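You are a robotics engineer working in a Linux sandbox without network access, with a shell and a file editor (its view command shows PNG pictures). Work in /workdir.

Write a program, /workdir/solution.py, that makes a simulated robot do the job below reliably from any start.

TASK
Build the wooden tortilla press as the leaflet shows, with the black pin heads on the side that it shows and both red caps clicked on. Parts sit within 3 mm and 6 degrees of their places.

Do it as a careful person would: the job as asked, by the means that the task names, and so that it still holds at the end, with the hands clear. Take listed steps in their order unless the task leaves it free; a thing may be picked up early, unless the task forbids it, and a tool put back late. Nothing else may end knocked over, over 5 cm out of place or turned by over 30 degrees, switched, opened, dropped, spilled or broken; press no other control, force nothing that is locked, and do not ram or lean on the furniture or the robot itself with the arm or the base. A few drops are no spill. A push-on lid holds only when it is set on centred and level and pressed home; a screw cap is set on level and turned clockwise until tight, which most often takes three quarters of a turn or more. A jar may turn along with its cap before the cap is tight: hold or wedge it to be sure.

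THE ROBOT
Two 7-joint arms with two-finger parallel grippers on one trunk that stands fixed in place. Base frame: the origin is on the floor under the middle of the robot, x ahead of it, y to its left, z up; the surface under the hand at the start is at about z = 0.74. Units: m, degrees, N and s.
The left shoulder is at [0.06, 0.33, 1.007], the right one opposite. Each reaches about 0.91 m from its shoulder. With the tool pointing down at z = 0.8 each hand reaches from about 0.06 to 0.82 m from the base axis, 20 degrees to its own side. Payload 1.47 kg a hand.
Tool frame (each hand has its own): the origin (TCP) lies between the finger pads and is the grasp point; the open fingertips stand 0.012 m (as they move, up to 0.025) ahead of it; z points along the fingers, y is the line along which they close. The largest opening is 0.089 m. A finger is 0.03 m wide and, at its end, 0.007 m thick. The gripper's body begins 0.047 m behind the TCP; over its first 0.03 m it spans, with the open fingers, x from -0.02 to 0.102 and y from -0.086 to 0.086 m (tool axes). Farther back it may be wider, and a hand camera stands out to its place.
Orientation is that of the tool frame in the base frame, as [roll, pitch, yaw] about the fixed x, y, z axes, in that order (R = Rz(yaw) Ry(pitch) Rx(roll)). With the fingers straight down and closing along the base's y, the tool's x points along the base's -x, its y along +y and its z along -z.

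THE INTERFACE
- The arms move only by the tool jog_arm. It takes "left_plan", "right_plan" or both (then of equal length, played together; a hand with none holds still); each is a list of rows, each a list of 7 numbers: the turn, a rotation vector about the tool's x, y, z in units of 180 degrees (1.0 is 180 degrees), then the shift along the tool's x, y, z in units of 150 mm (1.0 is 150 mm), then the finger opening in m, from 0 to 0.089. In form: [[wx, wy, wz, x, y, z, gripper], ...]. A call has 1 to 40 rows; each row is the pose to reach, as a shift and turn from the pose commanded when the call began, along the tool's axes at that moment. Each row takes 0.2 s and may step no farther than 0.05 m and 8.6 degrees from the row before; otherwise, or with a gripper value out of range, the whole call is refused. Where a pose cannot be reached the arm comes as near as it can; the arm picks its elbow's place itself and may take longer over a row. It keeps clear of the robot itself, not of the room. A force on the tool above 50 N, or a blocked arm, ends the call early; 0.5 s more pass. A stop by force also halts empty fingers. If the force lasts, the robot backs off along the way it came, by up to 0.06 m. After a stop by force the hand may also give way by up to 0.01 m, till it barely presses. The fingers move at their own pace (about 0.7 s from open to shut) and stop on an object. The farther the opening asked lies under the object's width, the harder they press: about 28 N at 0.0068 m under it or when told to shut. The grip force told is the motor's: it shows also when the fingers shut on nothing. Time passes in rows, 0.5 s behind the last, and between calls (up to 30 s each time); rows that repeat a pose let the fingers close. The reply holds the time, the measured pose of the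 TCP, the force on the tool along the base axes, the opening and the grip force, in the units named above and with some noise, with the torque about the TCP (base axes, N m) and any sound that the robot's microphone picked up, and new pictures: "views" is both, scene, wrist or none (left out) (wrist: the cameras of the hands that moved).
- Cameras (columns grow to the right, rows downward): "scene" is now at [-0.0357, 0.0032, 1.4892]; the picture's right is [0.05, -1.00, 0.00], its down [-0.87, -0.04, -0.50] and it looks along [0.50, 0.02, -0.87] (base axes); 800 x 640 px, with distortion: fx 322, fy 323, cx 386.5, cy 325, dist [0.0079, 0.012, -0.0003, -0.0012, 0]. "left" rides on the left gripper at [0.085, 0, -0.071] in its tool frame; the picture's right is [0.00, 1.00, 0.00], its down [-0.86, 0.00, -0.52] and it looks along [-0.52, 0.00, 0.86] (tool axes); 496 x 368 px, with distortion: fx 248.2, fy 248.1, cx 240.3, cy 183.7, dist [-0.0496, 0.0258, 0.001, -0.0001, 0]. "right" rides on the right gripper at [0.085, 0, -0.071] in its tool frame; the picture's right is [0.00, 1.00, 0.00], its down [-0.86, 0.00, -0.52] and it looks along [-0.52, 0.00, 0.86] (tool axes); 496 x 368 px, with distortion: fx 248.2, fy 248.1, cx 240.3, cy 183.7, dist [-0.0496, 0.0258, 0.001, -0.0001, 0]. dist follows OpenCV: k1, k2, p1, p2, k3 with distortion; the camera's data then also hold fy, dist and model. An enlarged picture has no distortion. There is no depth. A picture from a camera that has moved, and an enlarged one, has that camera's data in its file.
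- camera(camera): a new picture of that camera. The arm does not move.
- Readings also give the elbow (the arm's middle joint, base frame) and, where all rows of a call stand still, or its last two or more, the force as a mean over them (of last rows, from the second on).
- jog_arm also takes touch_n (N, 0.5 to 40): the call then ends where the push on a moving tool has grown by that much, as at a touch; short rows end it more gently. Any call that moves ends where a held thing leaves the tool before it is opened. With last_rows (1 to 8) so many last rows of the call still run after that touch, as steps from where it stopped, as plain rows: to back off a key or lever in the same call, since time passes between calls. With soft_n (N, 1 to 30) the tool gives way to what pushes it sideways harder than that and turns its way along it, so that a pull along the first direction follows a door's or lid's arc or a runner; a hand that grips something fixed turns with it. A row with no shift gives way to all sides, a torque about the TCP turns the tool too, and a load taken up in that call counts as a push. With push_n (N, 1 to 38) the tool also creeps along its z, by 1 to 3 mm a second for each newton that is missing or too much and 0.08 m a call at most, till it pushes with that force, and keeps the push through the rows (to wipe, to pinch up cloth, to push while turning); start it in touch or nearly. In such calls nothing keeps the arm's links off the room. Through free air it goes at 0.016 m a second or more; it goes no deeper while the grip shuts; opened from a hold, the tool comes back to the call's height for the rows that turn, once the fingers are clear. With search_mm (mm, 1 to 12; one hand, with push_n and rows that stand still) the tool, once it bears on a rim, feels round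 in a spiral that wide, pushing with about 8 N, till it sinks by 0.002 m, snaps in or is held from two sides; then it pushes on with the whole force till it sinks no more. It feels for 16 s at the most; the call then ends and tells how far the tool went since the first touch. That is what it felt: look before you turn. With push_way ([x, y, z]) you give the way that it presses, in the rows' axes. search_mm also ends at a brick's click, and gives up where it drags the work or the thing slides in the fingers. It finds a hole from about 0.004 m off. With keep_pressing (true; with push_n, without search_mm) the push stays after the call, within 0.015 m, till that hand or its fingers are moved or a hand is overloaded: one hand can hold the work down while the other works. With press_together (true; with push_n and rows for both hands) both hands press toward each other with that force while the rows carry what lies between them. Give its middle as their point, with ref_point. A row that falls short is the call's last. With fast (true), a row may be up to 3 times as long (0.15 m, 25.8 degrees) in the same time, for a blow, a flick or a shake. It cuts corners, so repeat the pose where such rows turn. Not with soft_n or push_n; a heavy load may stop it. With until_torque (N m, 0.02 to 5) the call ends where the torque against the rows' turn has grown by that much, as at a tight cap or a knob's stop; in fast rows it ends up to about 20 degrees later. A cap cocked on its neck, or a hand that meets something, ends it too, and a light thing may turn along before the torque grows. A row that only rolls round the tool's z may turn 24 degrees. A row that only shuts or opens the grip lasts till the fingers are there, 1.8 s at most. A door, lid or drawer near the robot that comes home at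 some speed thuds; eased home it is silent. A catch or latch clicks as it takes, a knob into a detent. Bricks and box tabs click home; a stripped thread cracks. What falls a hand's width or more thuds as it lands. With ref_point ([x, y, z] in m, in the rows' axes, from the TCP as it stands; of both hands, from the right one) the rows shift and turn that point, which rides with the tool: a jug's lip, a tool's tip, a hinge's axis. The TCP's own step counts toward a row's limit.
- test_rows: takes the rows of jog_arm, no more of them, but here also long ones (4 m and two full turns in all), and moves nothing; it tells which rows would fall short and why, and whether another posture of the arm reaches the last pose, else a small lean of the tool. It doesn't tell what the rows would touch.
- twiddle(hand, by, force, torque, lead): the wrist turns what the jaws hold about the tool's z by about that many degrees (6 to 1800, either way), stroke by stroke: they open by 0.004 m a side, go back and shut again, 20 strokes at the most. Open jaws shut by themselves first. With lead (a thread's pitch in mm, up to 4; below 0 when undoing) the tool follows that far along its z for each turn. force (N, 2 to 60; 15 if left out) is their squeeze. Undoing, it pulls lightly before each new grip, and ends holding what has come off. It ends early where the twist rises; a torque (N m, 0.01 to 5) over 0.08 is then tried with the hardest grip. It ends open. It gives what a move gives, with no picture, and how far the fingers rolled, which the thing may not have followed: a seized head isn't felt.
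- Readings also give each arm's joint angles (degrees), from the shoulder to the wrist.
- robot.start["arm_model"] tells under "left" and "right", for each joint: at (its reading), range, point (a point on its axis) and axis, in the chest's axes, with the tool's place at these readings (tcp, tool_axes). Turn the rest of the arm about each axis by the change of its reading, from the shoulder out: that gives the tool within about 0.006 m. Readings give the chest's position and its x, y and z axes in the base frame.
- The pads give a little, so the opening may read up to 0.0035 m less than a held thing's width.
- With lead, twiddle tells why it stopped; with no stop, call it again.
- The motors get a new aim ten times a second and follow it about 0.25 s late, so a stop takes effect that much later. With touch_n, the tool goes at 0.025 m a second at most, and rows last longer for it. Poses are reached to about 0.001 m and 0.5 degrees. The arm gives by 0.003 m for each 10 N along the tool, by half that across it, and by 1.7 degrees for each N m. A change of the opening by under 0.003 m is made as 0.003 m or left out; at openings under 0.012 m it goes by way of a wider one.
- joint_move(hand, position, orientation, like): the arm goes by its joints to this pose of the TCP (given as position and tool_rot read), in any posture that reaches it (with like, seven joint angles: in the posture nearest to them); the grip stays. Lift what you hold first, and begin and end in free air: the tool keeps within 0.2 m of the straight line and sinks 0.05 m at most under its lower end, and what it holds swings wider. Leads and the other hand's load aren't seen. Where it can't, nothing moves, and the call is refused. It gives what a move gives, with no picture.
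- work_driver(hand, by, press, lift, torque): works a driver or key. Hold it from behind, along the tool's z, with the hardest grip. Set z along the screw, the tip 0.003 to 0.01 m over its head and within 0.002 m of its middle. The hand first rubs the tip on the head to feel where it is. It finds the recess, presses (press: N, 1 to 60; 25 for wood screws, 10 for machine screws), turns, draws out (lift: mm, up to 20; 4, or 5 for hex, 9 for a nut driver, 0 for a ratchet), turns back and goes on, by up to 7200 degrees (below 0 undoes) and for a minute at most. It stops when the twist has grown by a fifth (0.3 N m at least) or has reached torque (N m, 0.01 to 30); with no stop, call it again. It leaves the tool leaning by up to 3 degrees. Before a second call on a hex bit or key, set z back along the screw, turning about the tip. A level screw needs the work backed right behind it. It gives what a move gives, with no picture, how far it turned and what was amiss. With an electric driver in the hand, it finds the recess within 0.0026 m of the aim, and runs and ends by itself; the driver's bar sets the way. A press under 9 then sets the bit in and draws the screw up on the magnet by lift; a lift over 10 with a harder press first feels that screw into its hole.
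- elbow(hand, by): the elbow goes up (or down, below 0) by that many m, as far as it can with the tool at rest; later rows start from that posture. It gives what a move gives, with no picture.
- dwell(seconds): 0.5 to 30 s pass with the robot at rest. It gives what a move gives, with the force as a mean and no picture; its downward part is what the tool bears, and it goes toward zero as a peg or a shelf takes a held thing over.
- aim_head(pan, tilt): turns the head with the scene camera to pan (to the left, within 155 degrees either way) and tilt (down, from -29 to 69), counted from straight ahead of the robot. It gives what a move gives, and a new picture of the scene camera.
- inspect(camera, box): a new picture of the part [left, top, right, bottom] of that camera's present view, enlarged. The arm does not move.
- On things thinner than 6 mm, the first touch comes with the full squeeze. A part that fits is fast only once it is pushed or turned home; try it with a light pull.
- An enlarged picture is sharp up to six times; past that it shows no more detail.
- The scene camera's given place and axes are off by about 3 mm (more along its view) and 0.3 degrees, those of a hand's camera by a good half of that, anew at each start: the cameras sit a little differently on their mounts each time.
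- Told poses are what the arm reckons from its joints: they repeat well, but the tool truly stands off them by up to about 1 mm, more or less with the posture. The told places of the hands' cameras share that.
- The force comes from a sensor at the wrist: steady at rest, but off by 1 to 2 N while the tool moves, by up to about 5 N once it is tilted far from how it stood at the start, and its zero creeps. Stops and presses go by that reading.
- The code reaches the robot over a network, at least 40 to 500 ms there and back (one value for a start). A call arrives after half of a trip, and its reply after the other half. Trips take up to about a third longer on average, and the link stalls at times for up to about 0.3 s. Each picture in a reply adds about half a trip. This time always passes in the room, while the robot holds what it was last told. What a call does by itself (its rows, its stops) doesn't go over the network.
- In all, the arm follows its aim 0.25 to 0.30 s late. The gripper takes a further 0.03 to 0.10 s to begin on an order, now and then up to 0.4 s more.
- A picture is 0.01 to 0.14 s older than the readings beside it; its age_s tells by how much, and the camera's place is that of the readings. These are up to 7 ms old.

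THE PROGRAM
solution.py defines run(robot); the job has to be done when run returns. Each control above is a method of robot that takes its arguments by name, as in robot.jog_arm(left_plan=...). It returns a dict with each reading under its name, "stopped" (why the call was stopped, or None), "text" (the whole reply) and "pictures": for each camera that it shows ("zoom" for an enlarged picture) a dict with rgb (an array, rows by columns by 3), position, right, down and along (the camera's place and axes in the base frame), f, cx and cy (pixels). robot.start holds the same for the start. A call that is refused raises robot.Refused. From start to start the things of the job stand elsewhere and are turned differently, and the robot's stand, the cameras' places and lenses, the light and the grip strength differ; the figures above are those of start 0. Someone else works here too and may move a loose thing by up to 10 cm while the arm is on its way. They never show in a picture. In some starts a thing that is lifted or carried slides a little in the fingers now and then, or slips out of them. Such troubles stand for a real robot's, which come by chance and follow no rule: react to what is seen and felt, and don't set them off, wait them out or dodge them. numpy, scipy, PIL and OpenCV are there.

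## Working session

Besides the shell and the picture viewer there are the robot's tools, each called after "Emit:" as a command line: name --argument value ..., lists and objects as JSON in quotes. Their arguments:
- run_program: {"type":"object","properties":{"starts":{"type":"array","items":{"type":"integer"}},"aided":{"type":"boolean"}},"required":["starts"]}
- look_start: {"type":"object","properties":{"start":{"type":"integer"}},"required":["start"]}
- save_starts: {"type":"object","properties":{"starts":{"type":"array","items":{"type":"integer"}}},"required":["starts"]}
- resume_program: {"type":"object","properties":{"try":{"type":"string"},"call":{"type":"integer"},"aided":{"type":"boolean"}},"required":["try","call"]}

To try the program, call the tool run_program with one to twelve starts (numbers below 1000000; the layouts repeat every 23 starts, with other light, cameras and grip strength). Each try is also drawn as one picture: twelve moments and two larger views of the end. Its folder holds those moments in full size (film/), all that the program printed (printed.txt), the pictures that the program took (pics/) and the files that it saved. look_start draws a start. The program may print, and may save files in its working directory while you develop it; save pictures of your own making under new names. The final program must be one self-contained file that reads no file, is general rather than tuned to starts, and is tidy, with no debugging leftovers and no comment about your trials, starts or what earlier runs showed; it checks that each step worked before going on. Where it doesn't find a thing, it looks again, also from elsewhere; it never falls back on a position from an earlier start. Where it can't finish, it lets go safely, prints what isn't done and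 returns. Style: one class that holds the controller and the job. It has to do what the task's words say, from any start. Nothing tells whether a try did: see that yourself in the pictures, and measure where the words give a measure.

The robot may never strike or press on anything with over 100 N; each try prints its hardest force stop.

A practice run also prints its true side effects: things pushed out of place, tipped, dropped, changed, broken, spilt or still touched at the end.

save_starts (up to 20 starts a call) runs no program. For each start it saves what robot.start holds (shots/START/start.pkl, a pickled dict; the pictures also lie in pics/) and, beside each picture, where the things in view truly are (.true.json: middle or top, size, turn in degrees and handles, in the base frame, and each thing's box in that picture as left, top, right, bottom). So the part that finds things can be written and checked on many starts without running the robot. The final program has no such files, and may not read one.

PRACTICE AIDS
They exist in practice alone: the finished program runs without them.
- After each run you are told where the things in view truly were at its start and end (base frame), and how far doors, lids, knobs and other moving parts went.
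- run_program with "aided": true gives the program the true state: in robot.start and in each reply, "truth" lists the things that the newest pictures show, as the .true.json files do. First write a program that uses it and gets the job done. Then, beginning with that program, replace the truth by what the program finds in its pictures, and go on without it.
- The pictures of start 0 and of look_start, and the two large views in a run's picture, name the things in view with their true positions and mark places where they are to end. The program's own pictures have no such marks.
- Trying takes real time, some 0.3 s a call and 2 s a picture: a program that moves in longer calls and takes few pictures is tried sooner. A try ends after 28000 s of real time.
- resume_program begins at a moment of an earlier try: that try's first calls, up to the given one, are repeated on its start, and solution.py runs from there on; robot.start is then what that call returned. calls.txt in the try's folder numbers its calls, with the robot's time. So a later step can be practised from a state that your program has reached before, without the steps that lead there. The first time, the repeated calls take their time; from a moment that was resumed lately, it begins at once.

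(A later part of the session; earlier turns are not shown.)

```bash
cd /workdir/dev; sed -n 48,62p motion.py; cat util.py lab.py t3.py v2.py e5.py e6.py
```

```text
    def need(condition, trouble):
        if not condition:
            raise RuntimeError(trouble)

    def take_in(self, reply):
        self.state = reply
        for hand, part in self.load.items():
            if part and self.width(hand) < part.width - 4 * MM:
                self.load[hand] = None
                raise RuntimeError(f"the {part.kind} slipped out of the fingers")
            if part:
                part.pose = self.tool(hand) @ part.in_hand
        return reply["stopped"]

    # ------------------------------------------------------------ arm model
import json,pickle,glob
KIND={'press board':'board','short hinge post':'short post','tall lever post':'tall post','painted press lid':'lid','press lever':'lever','steel pin':'pin','red end cap':'cap','parts block':'block','pin rest':'rest','leaflet':'leaflet'}
np.set_printoptions(precision=3,suppress=True,linewidth=170)
def truth_things(tl):
    out=[]
    for t in tl:
        k=KIND[t['name']]; c=np.array(t['centre']); Rz=turn(Z,t['yaw']+90); C=shift(*c)
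        if k=='pin':
            T=C@turn(Z,t['yaw']-90)@turn(Y,90)@shift(0,0,-.0305)
            b=[u for u in tl if u['name']=='press board']
            if b and (np.array(b[0]['centre'])-c)@T[:3,2]<0: T=C@turn(Z,t['yaw']+90)@turn(Y,90)@shift(0,0,-.0305)
        elif k=='leaflet': T=shift(c[0],c[1],TABLE)@turn(Z,t['yaw']-90)@shift(.0895)
        elif t['tilt']>45 and 'post' in k:
            flat=t['foot_top_z'][1]-t['foot_top_z'][0]<.025
            T=C@turn(Z,t['yaw'])@(turn(X,90)@np.eye(4) if flat else turn(Z,90)@turn(Y,90))@shift(0,0,-t['size'][2]/2)
        else: T=C@Rz@shift({'lid':-.018,'lever':-.014}.get(k,0),0,-t['size'][2]/2)
        out.append(Record(kind=k,shape=SHAPES[k],pose=T))
    return out
def all_truth(n):
    seen={}
    for m in (n,n+23):
      for f in glob.glob(f'/workdir/shots/{m}/pics/*.true.json'):
        for t in json.load(open(f))['things']: seen[(t['name'],round(t['centre'][0],2),round(t['centre'][1],2))]=t
    return list(seen.values())
def load_pic(p):
    c=json.load(open(p+'.json')); c['rgb']=cv2.imread(p+'.png')[:,:,::-1].copy(); return c
import re
def resumed(robot,n):
    s0=pickle.load(open(f'/workdir/shots/{n}/start.pkl','rb'))
    b=PressBuilder(Record(start=s0)); b.robot=robot; b.state=robot.start
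    b.opening={h:min(.089,b.width(h)) for h in HANDS}
    return b
def say(b,tag,*hands):
    t=b.state['text']
    extra=[l[:150] for l in t.split('\n') if not l.startswith(('left_','right_','time','chest','head','stopped')) and 'allow a turn' not in l]
    print(tag,*[f'{h[0]} p{b.tool(h)[:3,3].round(4)} F{b.force(h)} w{b.width(h)}' for h in hands],(b.state['stopped'] or '')[:70],extra or '')
import time
exec(''.join(open(f'/workdir/dev/{f}.py').read() for f in ('geo','grips','sight','motion','vision','plan','util')))
def undist(p):
    if p.get('dist') is None or not np.any(p['dist']): return p
    K=np.array([[p['f'],0,p['cx']],[0,p.get('fy',p['f']),p['cy']],[0,0,1]]); K2=K.copy(); K2[1,1]=K2[0,0]
    h,w=p['rgb'].shape[:2]; m=cv2.initUndistortRectifyMap(K,np.array(p['dist'],float),None,K2,(w,h),cv2.CV_32FC1)
    return dict(p,rgb=cv2.remap(p['rgb'],*m,cv2.INTER_CUBIC,borderMode=cv2.BORDER_REPLICATE))
def survey(n):
    f=sorted(glob.glob(f'/workdir/runs/*_start{n}/survey.pkl'))[-1]
    log,start=pickle.load(open(f,'rb'))
    b=PressBuilder(Record(start=start)); vs=[]
    for name,p,st in log:
        b.state=st; vs.append(b.make_view(name,undist(p)))
    return b,vs,truth_things(start['truth'])
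PAL=np.array([(60,160,60),(240,220,120),(150,80,30),(255,0,0),(0,0,0),(190,190,190),(0,200,200)],float)
def classes(v): return np.uint8(np.tensordot(v.shares,PAL,(0,0))+(1-v.shares.sum(0))[...,None]*np.array([255,0,255]))
def draw(v,things,im=None,s=1):
    im=cv2.resize(v.rgb if im is None else im,None,fx=s,fy=s,interpolation=cv2.INTER_CUBIC).copy()
    for t in things:
        l=edge_lines(v,t,solids([u for u in things if u is not t and not(u.kind=='rest' and t.kind=='pin')]+v.arms),9999)
        for p in l.pixels: cv2.circle(im,tuple(np.int32((p*s+(s-1)/2)*16)),10,(0,0,255),-1,cv2.LINE_AA,4)
    return im
def sheet(ims,cols,w=640,out='/workdir/pics/m.png'):
    h=int(w*.77); ims=[cv2.resize(i,(w,h),interpolation=cv2.INTER_AREA) for i in ims]
    ims+= [ims[0]*0]*(-len(ims)%cols)
    cv2.imwrite(out,np.vstack([np.hstack(ims[i:i+cols]) for i in range(0,len(ims),cols)])[:,:,::-1])
def mid(t): return carry(t.pose,t.shape.poses[0,None,:3,3])[0]
def compare(things,truth):
    out=[]
    for t in truth:
        c=[u for u in things if u.kind==t.kind]
        if not c: out.append(t.kind+':MISSING'); continue
        u=min(c,key=lambda u:length(mid(u)-mid(t)))
        like=LIKE_POSES.get(t.kind,HALF_TURNS if t.kind!='leaflet' else HALF_TURNS[:1])
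        a=min(np.degrees(length(between(u.pose@S,t.pose)[3:])) for S in like) if len(like)<5 else np.degrees(np.arccos(np.clip(u.pose[:3,2]@t.pose[:3,2],-1,1)))
        d=length(mid(u)-mid(t))*1e3
        out.append(f'{t.kind[:3]} {d:.0f}/{a:.0f} s{u.support:.2f}'+(' BAD' if d>9 or a>12 else ''))
    return '; '.join(out)
exec(open('/workdir/dev/lab.py').read())
import sys
def setup(n):
    s=pickle.load(open(f'/workdir/shots/{n}/start.pkl','rb'))
    b=PressBuilder(Record(start=s))
    for h in HANDS:
        side = np.sign(b.arms[h].points[0, 1])
        pose = shift(0.29, 0.45 * side, 1.15) @ turn(Z, 90 * side) @ DOWN
        s[h+'_joint angles']=np.degrees(b.solve(h, pose[None])[0][0]); s[h+'_position']=pose[:3,3]; s[h+'_tool_rot']=Rotation.from_matrix(pose[:3,:3]).as_euler('xyz',True)
    b.find_table(b.make_view('scene',undist(s['pictures']['scene'])))
    b.table.half=np.sort(b.table.half*0+[.36,.65])[np.argsort(np.argsort(b.table.half))]; b.table.sides=b.table.pose[1,3]+np.array([-.65,.65])
    b.things=truth_things(all_truth(n))
    for t in b.things:
        if t.kind=='cap' and abs(t.pose[2,2])<.9: print('cap?')
    b.board=[t for t in b.things if t.kind=='board'][0]
    pins=np.mean([t.pose[:3,3] for t in b.things if t.kind=='pin'],0)
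    if (inverse(b.board.pose)@[*pins,1])[1]>0: b.board.pose=b.board.pose@turn(Z,180)
    if not any(t.kind=='leaflet' for t in b.things) and n==5: b.things.append(Record(kind='leaflet',shape=SHAPES['leaflet'],pose=shift(.49,.1,TABLE)))
    return b
if __name__=='__main__':
  for n in map(int,sys.argv[1:]) if sys.argv[1:] else range(23):
    t=time.time(); b=setup(n); out=[]
    for step in b.steps:
        c=0
        while any(not s.part for s in step) and c<6:
            c+=1
            try: m=b.plan(step)
            except RuntimeError as e: out.append('XXX '+str(e)); break
            lean=np.degrees(np.arccos(-(m.put.pose@m.grip)[2,2]))
            out.append(f'{m.part.kind[:3]}:{m.hand[0]}{m.cost:.1f}'+('' if m.seat else '*')+f'/{lean:.0f}')
            m.part.pose=m.put.pose
            if m.seat:
                m.seat.part=m.part
                if m.seat.kind=='cap':
                    for s,sd in((m.seat.pin,-1),(m.seat,1)):
                        f=b.stances(b.hand_on_side(sd),s.part,PUSHES[s.kind],[s.part.pose],b.way_in(m.seat)*[sd,sd,1]); out.append(f'p{f.costs.min():.1f}')
    print(n,' '.join(out),round(time.time()-t,1))
exec(open('/workdir/dev/lab.py').read())
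import sys
ims=[]
for n in map(int,sys.argv[1:]):
    b,vs,tr=survey(n); b.find_table(vs[0]); vs=[vs[k] for k in (1,2,3,5)]
    t=time.time(); b.find_things(vs,[],FURNISHINGS); print(n,f'{time.time()-t:.1f}s',len(b.things),compare(b.things,tr))
    ims+=[draw(v,b.things) for v in vs]
sheet(ims[:12],4,500)

def run(robot):
    b=resumed(robot,0)
    print([k for k in robot.start if not k.startswith(('left','right'))])
    np.set_printoptions(precision=4,suppress=True)
    b.things=[t for t in truth_things(all_truth(0)) if t.kind in('leaflet','cap','block','rest','lever')]
    b.table=Record(sides=np.array([-.65,.65]))
    b.board=Record(kind='board',shape=SHAPES['board'],pose=shift(.413,-.002,TABLE)@turn(Z,1)); b.things.append(b.board)
    steps=leaflet_steps()
    for s in sum(steps[:4],[]): b.things.append(Record(kind=s.kind,shape=SHAPES[s.kind],pose=b.press()@s.pose))
    hold=b.tool('right'); q=b.joints('right')
    b.set_fingers('right',.036); b.jog('right',shift(0,0,.1)@hold); q=b.joints('right'); b.park('right')
    s=steps[4][0]
    ms=sorted([m for p in b.things if p.kind=='cap' for m in b.moves(['left'],p,p.pose,[b.press()@s.pose],b.way_in(s))],key=lambda m:m.cost)
    m=ms[0]; h='left'; p=m.part
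    print(m.grip[:3,2:].T.ravel(),(m.put.pose@m.grip)[:3,:3])
    b.set_fingers(h,m.width+2*FINGER_GAP)
    assert b.travel(h,m.take.joints)
    b.jog(h,shift(0,0,.03)@m.take.pose@m.grip)
    robot.inspect(camera=h,box=[125,130,355,300])
    b.jog(h,m.take.pose@m.grip,step=.005,touch_n=5,rest=1); say(b,'down',h)
    b.set_fingers(h,m.width-.01); say(b,'shut',h)
    p.in_hand=inverse(m.grip); b.load[h]=p
    b.jog(h,shift(0,0,.11)@b.tool(h),rest=3); say(b,'up',h)
    robot.inspect(camera=h,box=[165,160,315,270])
    assert b.travel(h,m.put.joints)
    T=m.put.pose@m.grip; way=b.press()[:3,:3]@s.way
    b.jog(h,shift(*-way*s.stroke)@T)
    b.jog(h,shift(*-way*(s.entry+.005))@T,rest=2)
    print(b.travel('right',q)); b.jog('right',hold,touch_n=5); b.set_fingers('right',.012); say(b,'hold',*HANDS)
    robot.inspect(camera=h,box=[140,130,340,280])
    for k in range(16):
        b.take_in(robot.jog_arm(left_plan=[[0,0,0,*(b.tool(h)[:3,:3].T@way*.002/.15),b.opening[h]]]*3)); say(b,f'{k} left {(T-b.tool(h))[:3,3]@way*1000:.1f}',*HANDS)
        if k%3==2: robot.inspect(camera=h,box=[140,130,340,280])
        if abs(b.force(h)@way)>35 or 'click' in b.state['text']: break
    robot.inspect(camera=h,box=[140,130,340,280])

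def run(robot):
    b=resumed(robot,0)
    b.opening={h:.012 for h in HANDS}
    way={'left':-Y,'right':Y}
    def go(d):
        b.take_in(robot.jog_arm(**{h+'_plan':[[0,0,0,*(b.tool(h)[:3,:3].T@way[h]*d[h]/.15),b.opening[h]]]*3 for h in HANDS}))
    for k in range(4):
        go(dict(left=0,right=.002)); say(b,k,*HANDS)
    for k in range(12):
        go(dict(left=.002,right=.002)); say(b,k,*HANDS)
        if abs(b.force('left')[1])>40 or 'click' in b.state['text'].lower(): break
    print(b.state['text'])
    robot.inspect(camera='left',box=[140,130,340,280])
    robot.inspect(camera='right',box=[140,130,340,280])
    for k in range(12):
        go(dict(left=-.003,right=-.003)); say(b,k,*HANDS)
        if b.force('left')[1]<-4: break
    go(dict(left=.002,right=.002)); say(b,k,*HANDS)
    for h in HANDS:
        b.set_fingers(h,.036); b.jog(h,shift(0,0,.1)@b.tool(h))
    for h in HANDS: b.park(h)
    b.things=[]
    r=robot.aim_head(pan=0,tilt=53); c=r['pictures']['scene']; v=Record(pose=b.camera_pose(c),f=c['f'],centre=np.array([c['cx'],c['cy']]))
    u=project(v,np.array([.513,0,.8]))[0]
    robot.inspect(camera='scene',box=[u[0]-66,u[1]-53,u[0]+66,u[1]+53])
```

```bash
cd /workdir; ls runs shots; cat shots/6/pics/*scene*.true.json | head -c 3500; ls shots/6/pics; cat dev/e4.py
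```

```text
runs:
001_start0
004_start0
005_start0
006_start0
006_start1
006_start5
007_start10
007_start11
007_start12
007_start19
007_start2
007_start20
007_start21
007_start4
007_start5
007_start6
008_start0
009_start0
010_start0

shots:
0
1
10
11
12
13
14
15
16
17
18
19
2
20
21
22
23
24
29
3
33
34
4
5
6
7
8
9
{"time_s": 0.0, "things": [{"name": "press board", "centre": [0.613, 0.043, 0.754], "size": [0.16, 0.25, 0.028], "yaw": -94.0, "tilt": 0, "foot_top_z": [0.74, 0.768], "box": [392, 280, 467, 364]}, {"name": "short hinge post", "centre": [0.739, -0.194, 0.776], "size": [0.018, 0.034, 0.072], "yaw": 54.0, "tilt": 0, "foot_top_z": [0.74, 0.812], "box": [512, 284, 529, 307]}, {"name": "short hinge post", "centre": [0.499, -0.071, 0.757], "size": [0.018, 0.034, 0.072], "yaw": 72.0, "tilt": 90, "foot_top_z": [0.74, 0.774], "box": [458, 347, 476, 374]}, {"name": "tall lever post", "centre": [0.62, 0.16, 0.789], "size": [0.018, 0.034, 0.098], "yaw": -81.0, "tilt": 0, "foot_top_z": [0.74, 0.838], "box": [389, 285, 397, 314]}, {"name": "tall lever post", "centre": [0.693, -0.286, 0.789], "size": [0.018, 0.034, 0.098], "yaw": 173.0, "tilt": 0, "foot_top_z": [0.74, 0.838], "box": [545, 295, 561, 324]}, {"name": "painted press lid", "centre": [0.578, 0.27, 0.762], "size": [0.16, 0.192, 0.044], "yaw": -90.0, "tilt": 0, "foot_top_z": [0.74, 0.784], "box": [314, 283, 384, 348]}, {"name": "press lever", "centre": [0.558, 0.464, 0.752], "size": [0.03, 0.262, 0.024], "yaw": 122.0, "tilt": 0, "foot_top_z": [0.74, 0.764], "box": [276, 275, 298, 343]}, {"name": "steel pin", "centre": [0.531, -0.251, 0.756], "size": [0.022, 0.022, 0.097], "yaw": 179.0, "tilt": 90, "foot_top_z": [0.743, 0.769], "box": [520, 357, 561, 371]}, {"name": "steel pin", "centre": [0.591, -0.252, 0.756], "size":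 [0.022, 0.022, 0.097], "yaw": 179.0, "tilt": 90, "foot_top_z": [0.743, 0.768], "box": [520, 340, 560, 353]}, {"name": "red end cap", "centre": [0.468, -0.199, 0.749], "size": [0.022, 0.022, 0.018], "yaw": 96.0, "tilt": 0, "foot_top_z": [0.74, 0.758], "box": [513, 376, 523, 387]}, {"name": "red end cap", "centre": [0.4, -0.018, 0.749], "size": [0.022, 0.022, 0.018], "yaw": 24.0, "tilt": 0, "foot_top_z": [0.74, 0.758], "box": [437, 384, 447, 395]}, {"name": "pin rest", "centre": [0.562, -0.247, 0.748], "size": [0.06, 0.12, 0.017], "yaw": -91.0, "tilt": 0, "foot_top_z": [0.74, 0.757], "box": [523, 333, 550, 378]}, {"name": "parts block", "centre": [0.58, -0.12, 0.753], "size": [0.06, 0.23, 0.026], "yaw": -90.0, "tilt": 0, "foot_top_z": [0.74, 0.766], "box": [473, 304, 503, 379]}]}000_left.json
000_left.png
000_left.true.json
000_right.json
000_right.png
000_right.true.json
000_scene.json
000_scene.png
000_scene.true.json

def run(robot):
    b=PressBuilder(robot)
    np.set_printoptions(precision=4,suppress=True)
    tr=truth_things(robot.start['truth'])
    for h in HANDS: assert b.park(h)
    b.things=tr
    b.table=Record(sides=np.array([-.65,.65]))
    b.board=[t for t in b.things if t.kind=='board'][0]
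    def say(tag,h):
        t=b.state['text']
        extra=[l for l in t.split('\n') if not l.startswith(('left_','right_','time','chest','head'))]
        print(tag,'p',b.tool(h)[:3,3],'F',b.force(h),'w',b.width(h),b.state['stopped'],extra)
    used=[]
    for step in leaflet_steps()[:5]:
      for s in step:
        parts=[p for p in b.things if p.kind==s.kind and not any(p is u for u in used)]
        hands={'pin':['right'],'cap':['left']}.get(s.kind,HANDS)
        ms=sorted([m for p in parts for m in b.moves(hands,p,p.pose,[b.press()@s.pose],b.way_in(s))],key=lambda m:m.cost)
        m=ms[0]; h=m.hand; p=m.part
        print('==',s.kind,h,m.width,m.grip[:3,2:].T.ravel())
        b.set_fingers(h,m.width+2*FINGER_GAP)
        assert b.travel(h,m.take.joints)
        robot.inspect(camera=h,box=[125,130,355,300])
        b.jog(h,shift(0,0,.03)@m.take.pose@m.grip)
        b.jog(h,m.take.pose@m.grip,step=.005,touch_n=5,rest=1); say('down',h)
        b.set_fingers(h,m.width-.01); say('shut',h)
        p.in_hand=inverse(m.grip); b.load[h]=p
        b.jog(h,shift(0,0,.11)@b.tool(h),rest=3); say('up',h)
        assert b.travel(h,m.put.joints)
        T=m.put.pose@m.grip; way=b.press()[:3,:3]@s.way
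        b.jog(h,shift(*-way*s.stroke)@T)
        b.jog(h,shift(*-way*(s.entry+.003))@T,rest=2); say('hover',h); print('  err',between(b.tool(h),shift(*-way*(s.entry+.003))@T))
        robot.inspect(camera=h,box=[125,130,355,300])
        if s.kind=='cap':
            return
        b.jog(h,shift(*way*.002)@T,step=.003,touch_n=6); say('in',h); left=(T-b.tool(h))[:3,3]@way; print('  left',left)
        if left>.004:
            lw=b.tool(h)[:3,:3].T@way
            b.take_in(robot.jog_arm(**{h+'_plan':[[0]*6+[b.opening[h]]]*10},push_n=12,search_mm=4,push_way=lw.tolist())); say('search',h)
            print('  moved',(b.tool(h)-T)[:3,3])
        left=(T-b.tool(h))[:3,3]@way
        b.jog(h,shift(*way*(left+.008))@b.tool(h),step=.002,touch_n=15); say('push',h); print('  left',(T-b.tool(h))[:3,3]@way)
        b.take_in(robot.dwell(seconds=.5)); say('dwell',h)
        robot.inspect(camera=h,box=[125,130,355,300])
        b.jog(h,shift(*way*((T-b.tool(h))[:3,3]@way))@b.tool(h)); say('back',h)
        b.load[h]=None; p.pose=b.press()@s.pose; used.append(p)
        if s.kind=='pin': continue
        b.set_fingers(h,m.width+2*FINGER_GAP)
        b.jog(h,shift(0,0,.1)@b.tool(h))
        robot.inspect(camera=h,box=[125,60,355,230])
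        b.park(h)
```

```bash
cd /workdir; df -h . | tail -1; ls runs/009_start0 runs/009_start0/pics; du -sh runs/008_start0; python3 -c "
import cv2,glob
for f in sorted(glob.glob('runs/009_start0/pics/*.png'))[:6]: print(f,cv2.imread(f).shape)
"; head -c 700 runs/010_start0/calls.txt; grep -n -i "snap\|heard" runs/010_start0/printed.txt | cut -c1-300; tail -32 runs/010_start0/printed.txt | cut -c1-170 | head -5; sed -n 1,14p runs/010_start0/printed.txt | cut -c1-200
```

```text
/dev/vda        252G  1.8G   80G   3% /
runs/009_start0:
calls.txt
film
film.png
pics
printed.txt
solution.py

runs/009_start0/pics:
170_zoom.json
170_zoom.png
174_zoom.json
174_zoom.png
183_zoom.json
183_zoom.png
188_zoom.json
188_zoom.png
192_zoom.json
192_zoom.png
196_zoom.json
196_zoom.png
201_zoom.json
201_zoom.png
205_zoom.json
205_zoom.png
207_zoom.json
207_zoom.png
11M	runs/008_start0
runs/009_start0/pics/170_zoom.png (369, 496, 3)
runs/009_start0/pics/174_zoom.png (369, 496, 3)
runs/009_start0/pics/183_zoom.png (369, 496, 3)
runs/009_start0/pics/188_zoom.png (369, 496, 3)
runs/009_start0/pics/192_zoom.png (369, 496, 3)
runs/009_start0/pics/196_zoom.png (369, 496, 3)
1 2.2 s joint_move
2 5.4 s joint_move
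3 7.5 s jog_arm
4 10.8 s joint_move
5 14.0 s joint_move
6 14.4 s inspect
7 16.5 s jog_arm
8 19.1 s jog_arm
9 20.6 s jog_arm
10 23.4 s jog_arm
11 25.8 s joint_move
12 28.0 s jog_arm
13 29.6 s jog_arm
14 29.9 s inspect
15 31.8 s jog_arm
16 35.9 s jog_arm
17 38.0 s jog_arm
18 39.3 s dwell
19 39.7 s inspect
20 41.0 s jog_arm
21 42.5 s jog_arm
22 44.5 s jog_arm
23 44.8 s inspect
24 48.6 s joint_move
25 52.2 s joint_move
26 54.1 s jog_arm
27 56.1 s joint_move
28 58.8 s joint_move
29 59.2 s inspect
30 61.9 s jog_arm
31 64.2 s jog_arm
32 66.0 s jog_arm
33 68.7 s jog_arm
34 75.1 s joint_move
35 76.6 s jog_arm
36 78.2 s jog_arm
37 78.5 s inspect
38 81.6 s jog_arm
5:0 l p[0.52  0.059 0.809] F[-3.  19.7  3.3] w0.0221 r p[ 0.52  -0.062  0.818] F[ -2.9 -20.5   4.8] w0.0221  ['heard: snap']
left_mean force: [-6.66, 41.86, 7.62]
left_ft_torque: [-0.05, 0.25, -0.84]
left_width: 0.0223
left_grasp_force: 25.7
left_joint angles: [13.9, 36.7, 1.6, 98.2, 43.0, 69.7, 92.1]
0 l p[0.52  0.059 0.809] F[-1.8 15.8  3.3] w0.0221 r p[ 0.519 -0.064  0.818] F[ -0.8 -11.9   2.7] w0.0221  
1 l p[0.52  0.059 0.809] F[-2.1 16.1  3.3] w0.0221 r p[ 0.519 -0.064  0.818] F[ -1.7 -14.5   3.5] w0.0221  
2 l p[0.52  0.059 0.809] F[-2.1 16.3  3.2] w0.0221 r p[ 0.519 -0.063  0.818] F[ -1.2 -15.9   3.5] w0.0221  
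3 l p[0.52  0.06  0.809] F[-2.3 16.9  3.1] w0.0221 r p[ 0.52  -0.062  0.818] F[ -2.  -18.3   4.4] w0.0221  
0 l p[0.52  0.059 0.809] F[-3.  19.7  3.3] w0.0221 r p[ 0.52  -0.062  0.818] F[ -2.9 -20.5   4.8] w0.0221  ['heard: snap']
1 l p[0.52  0.059 0.809] F[-3.6 22.1  3.4] w0.0221 r p[ 0.52  -0.061  0.818] F[ -3.6 -22.6   5.8] w0.0221  
2 l p[0.521 0.058 0.809] F[-4.6 23.2  4.3] w0.0221 r p[ 0.52  -0.06   0.818] F[ -3.8 -23.5   6.3] w0.0221  
3 l p[0.521 0.058 0.809] F[-4.8 25.3  4.6] w0.0221 r p[ 0.52  -0.058  0.818] F[ -3.9 -24.5   6.6] w0.0221  
4 l p[0.521 0.056 0.809] F[-5.  26.5  4.8] w0.0221 r p[ 0.52  -0.058  0.817] F[ -3.5 -25.6   5.2] w0.0221  
5 l p[0.521 0.056 0.809] F[-5.5 29.3  5.4] w0.0221 r p[ 0.52  -0.057  0.817] F[ -4.1 -27.9   5.9] w0.0221  
6 l p[0.521 0.056 0.809] F[-5.9 32.3  5.9] w0.0221 r p[ 0.52  -0.057  0.818] F[ -4.  -30.5   6.4] w0.0221  
7 l p[0.522 0.056 0.809] F[-5.6 34.4  6.1] w0.0221 r p[ 0.521 -0.057  0.817] F[ -4.8 -33.3   7.1] w0.0221  
8 l p[0.522 0.056 0.809] F[-6.2 37.6  6.9] w0.0221 r p[ 0.522 -0.057  0.817] F[ -4.9 -36.3   7.5] w0.0221  
9 l p[0.523 0.056 0.809] F[-6.2 39.1  6.9] w0.0221 r p[ 0.522 -0.057  0.818] F[ -4.4 -38.8   7.8] w0.0221  
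```

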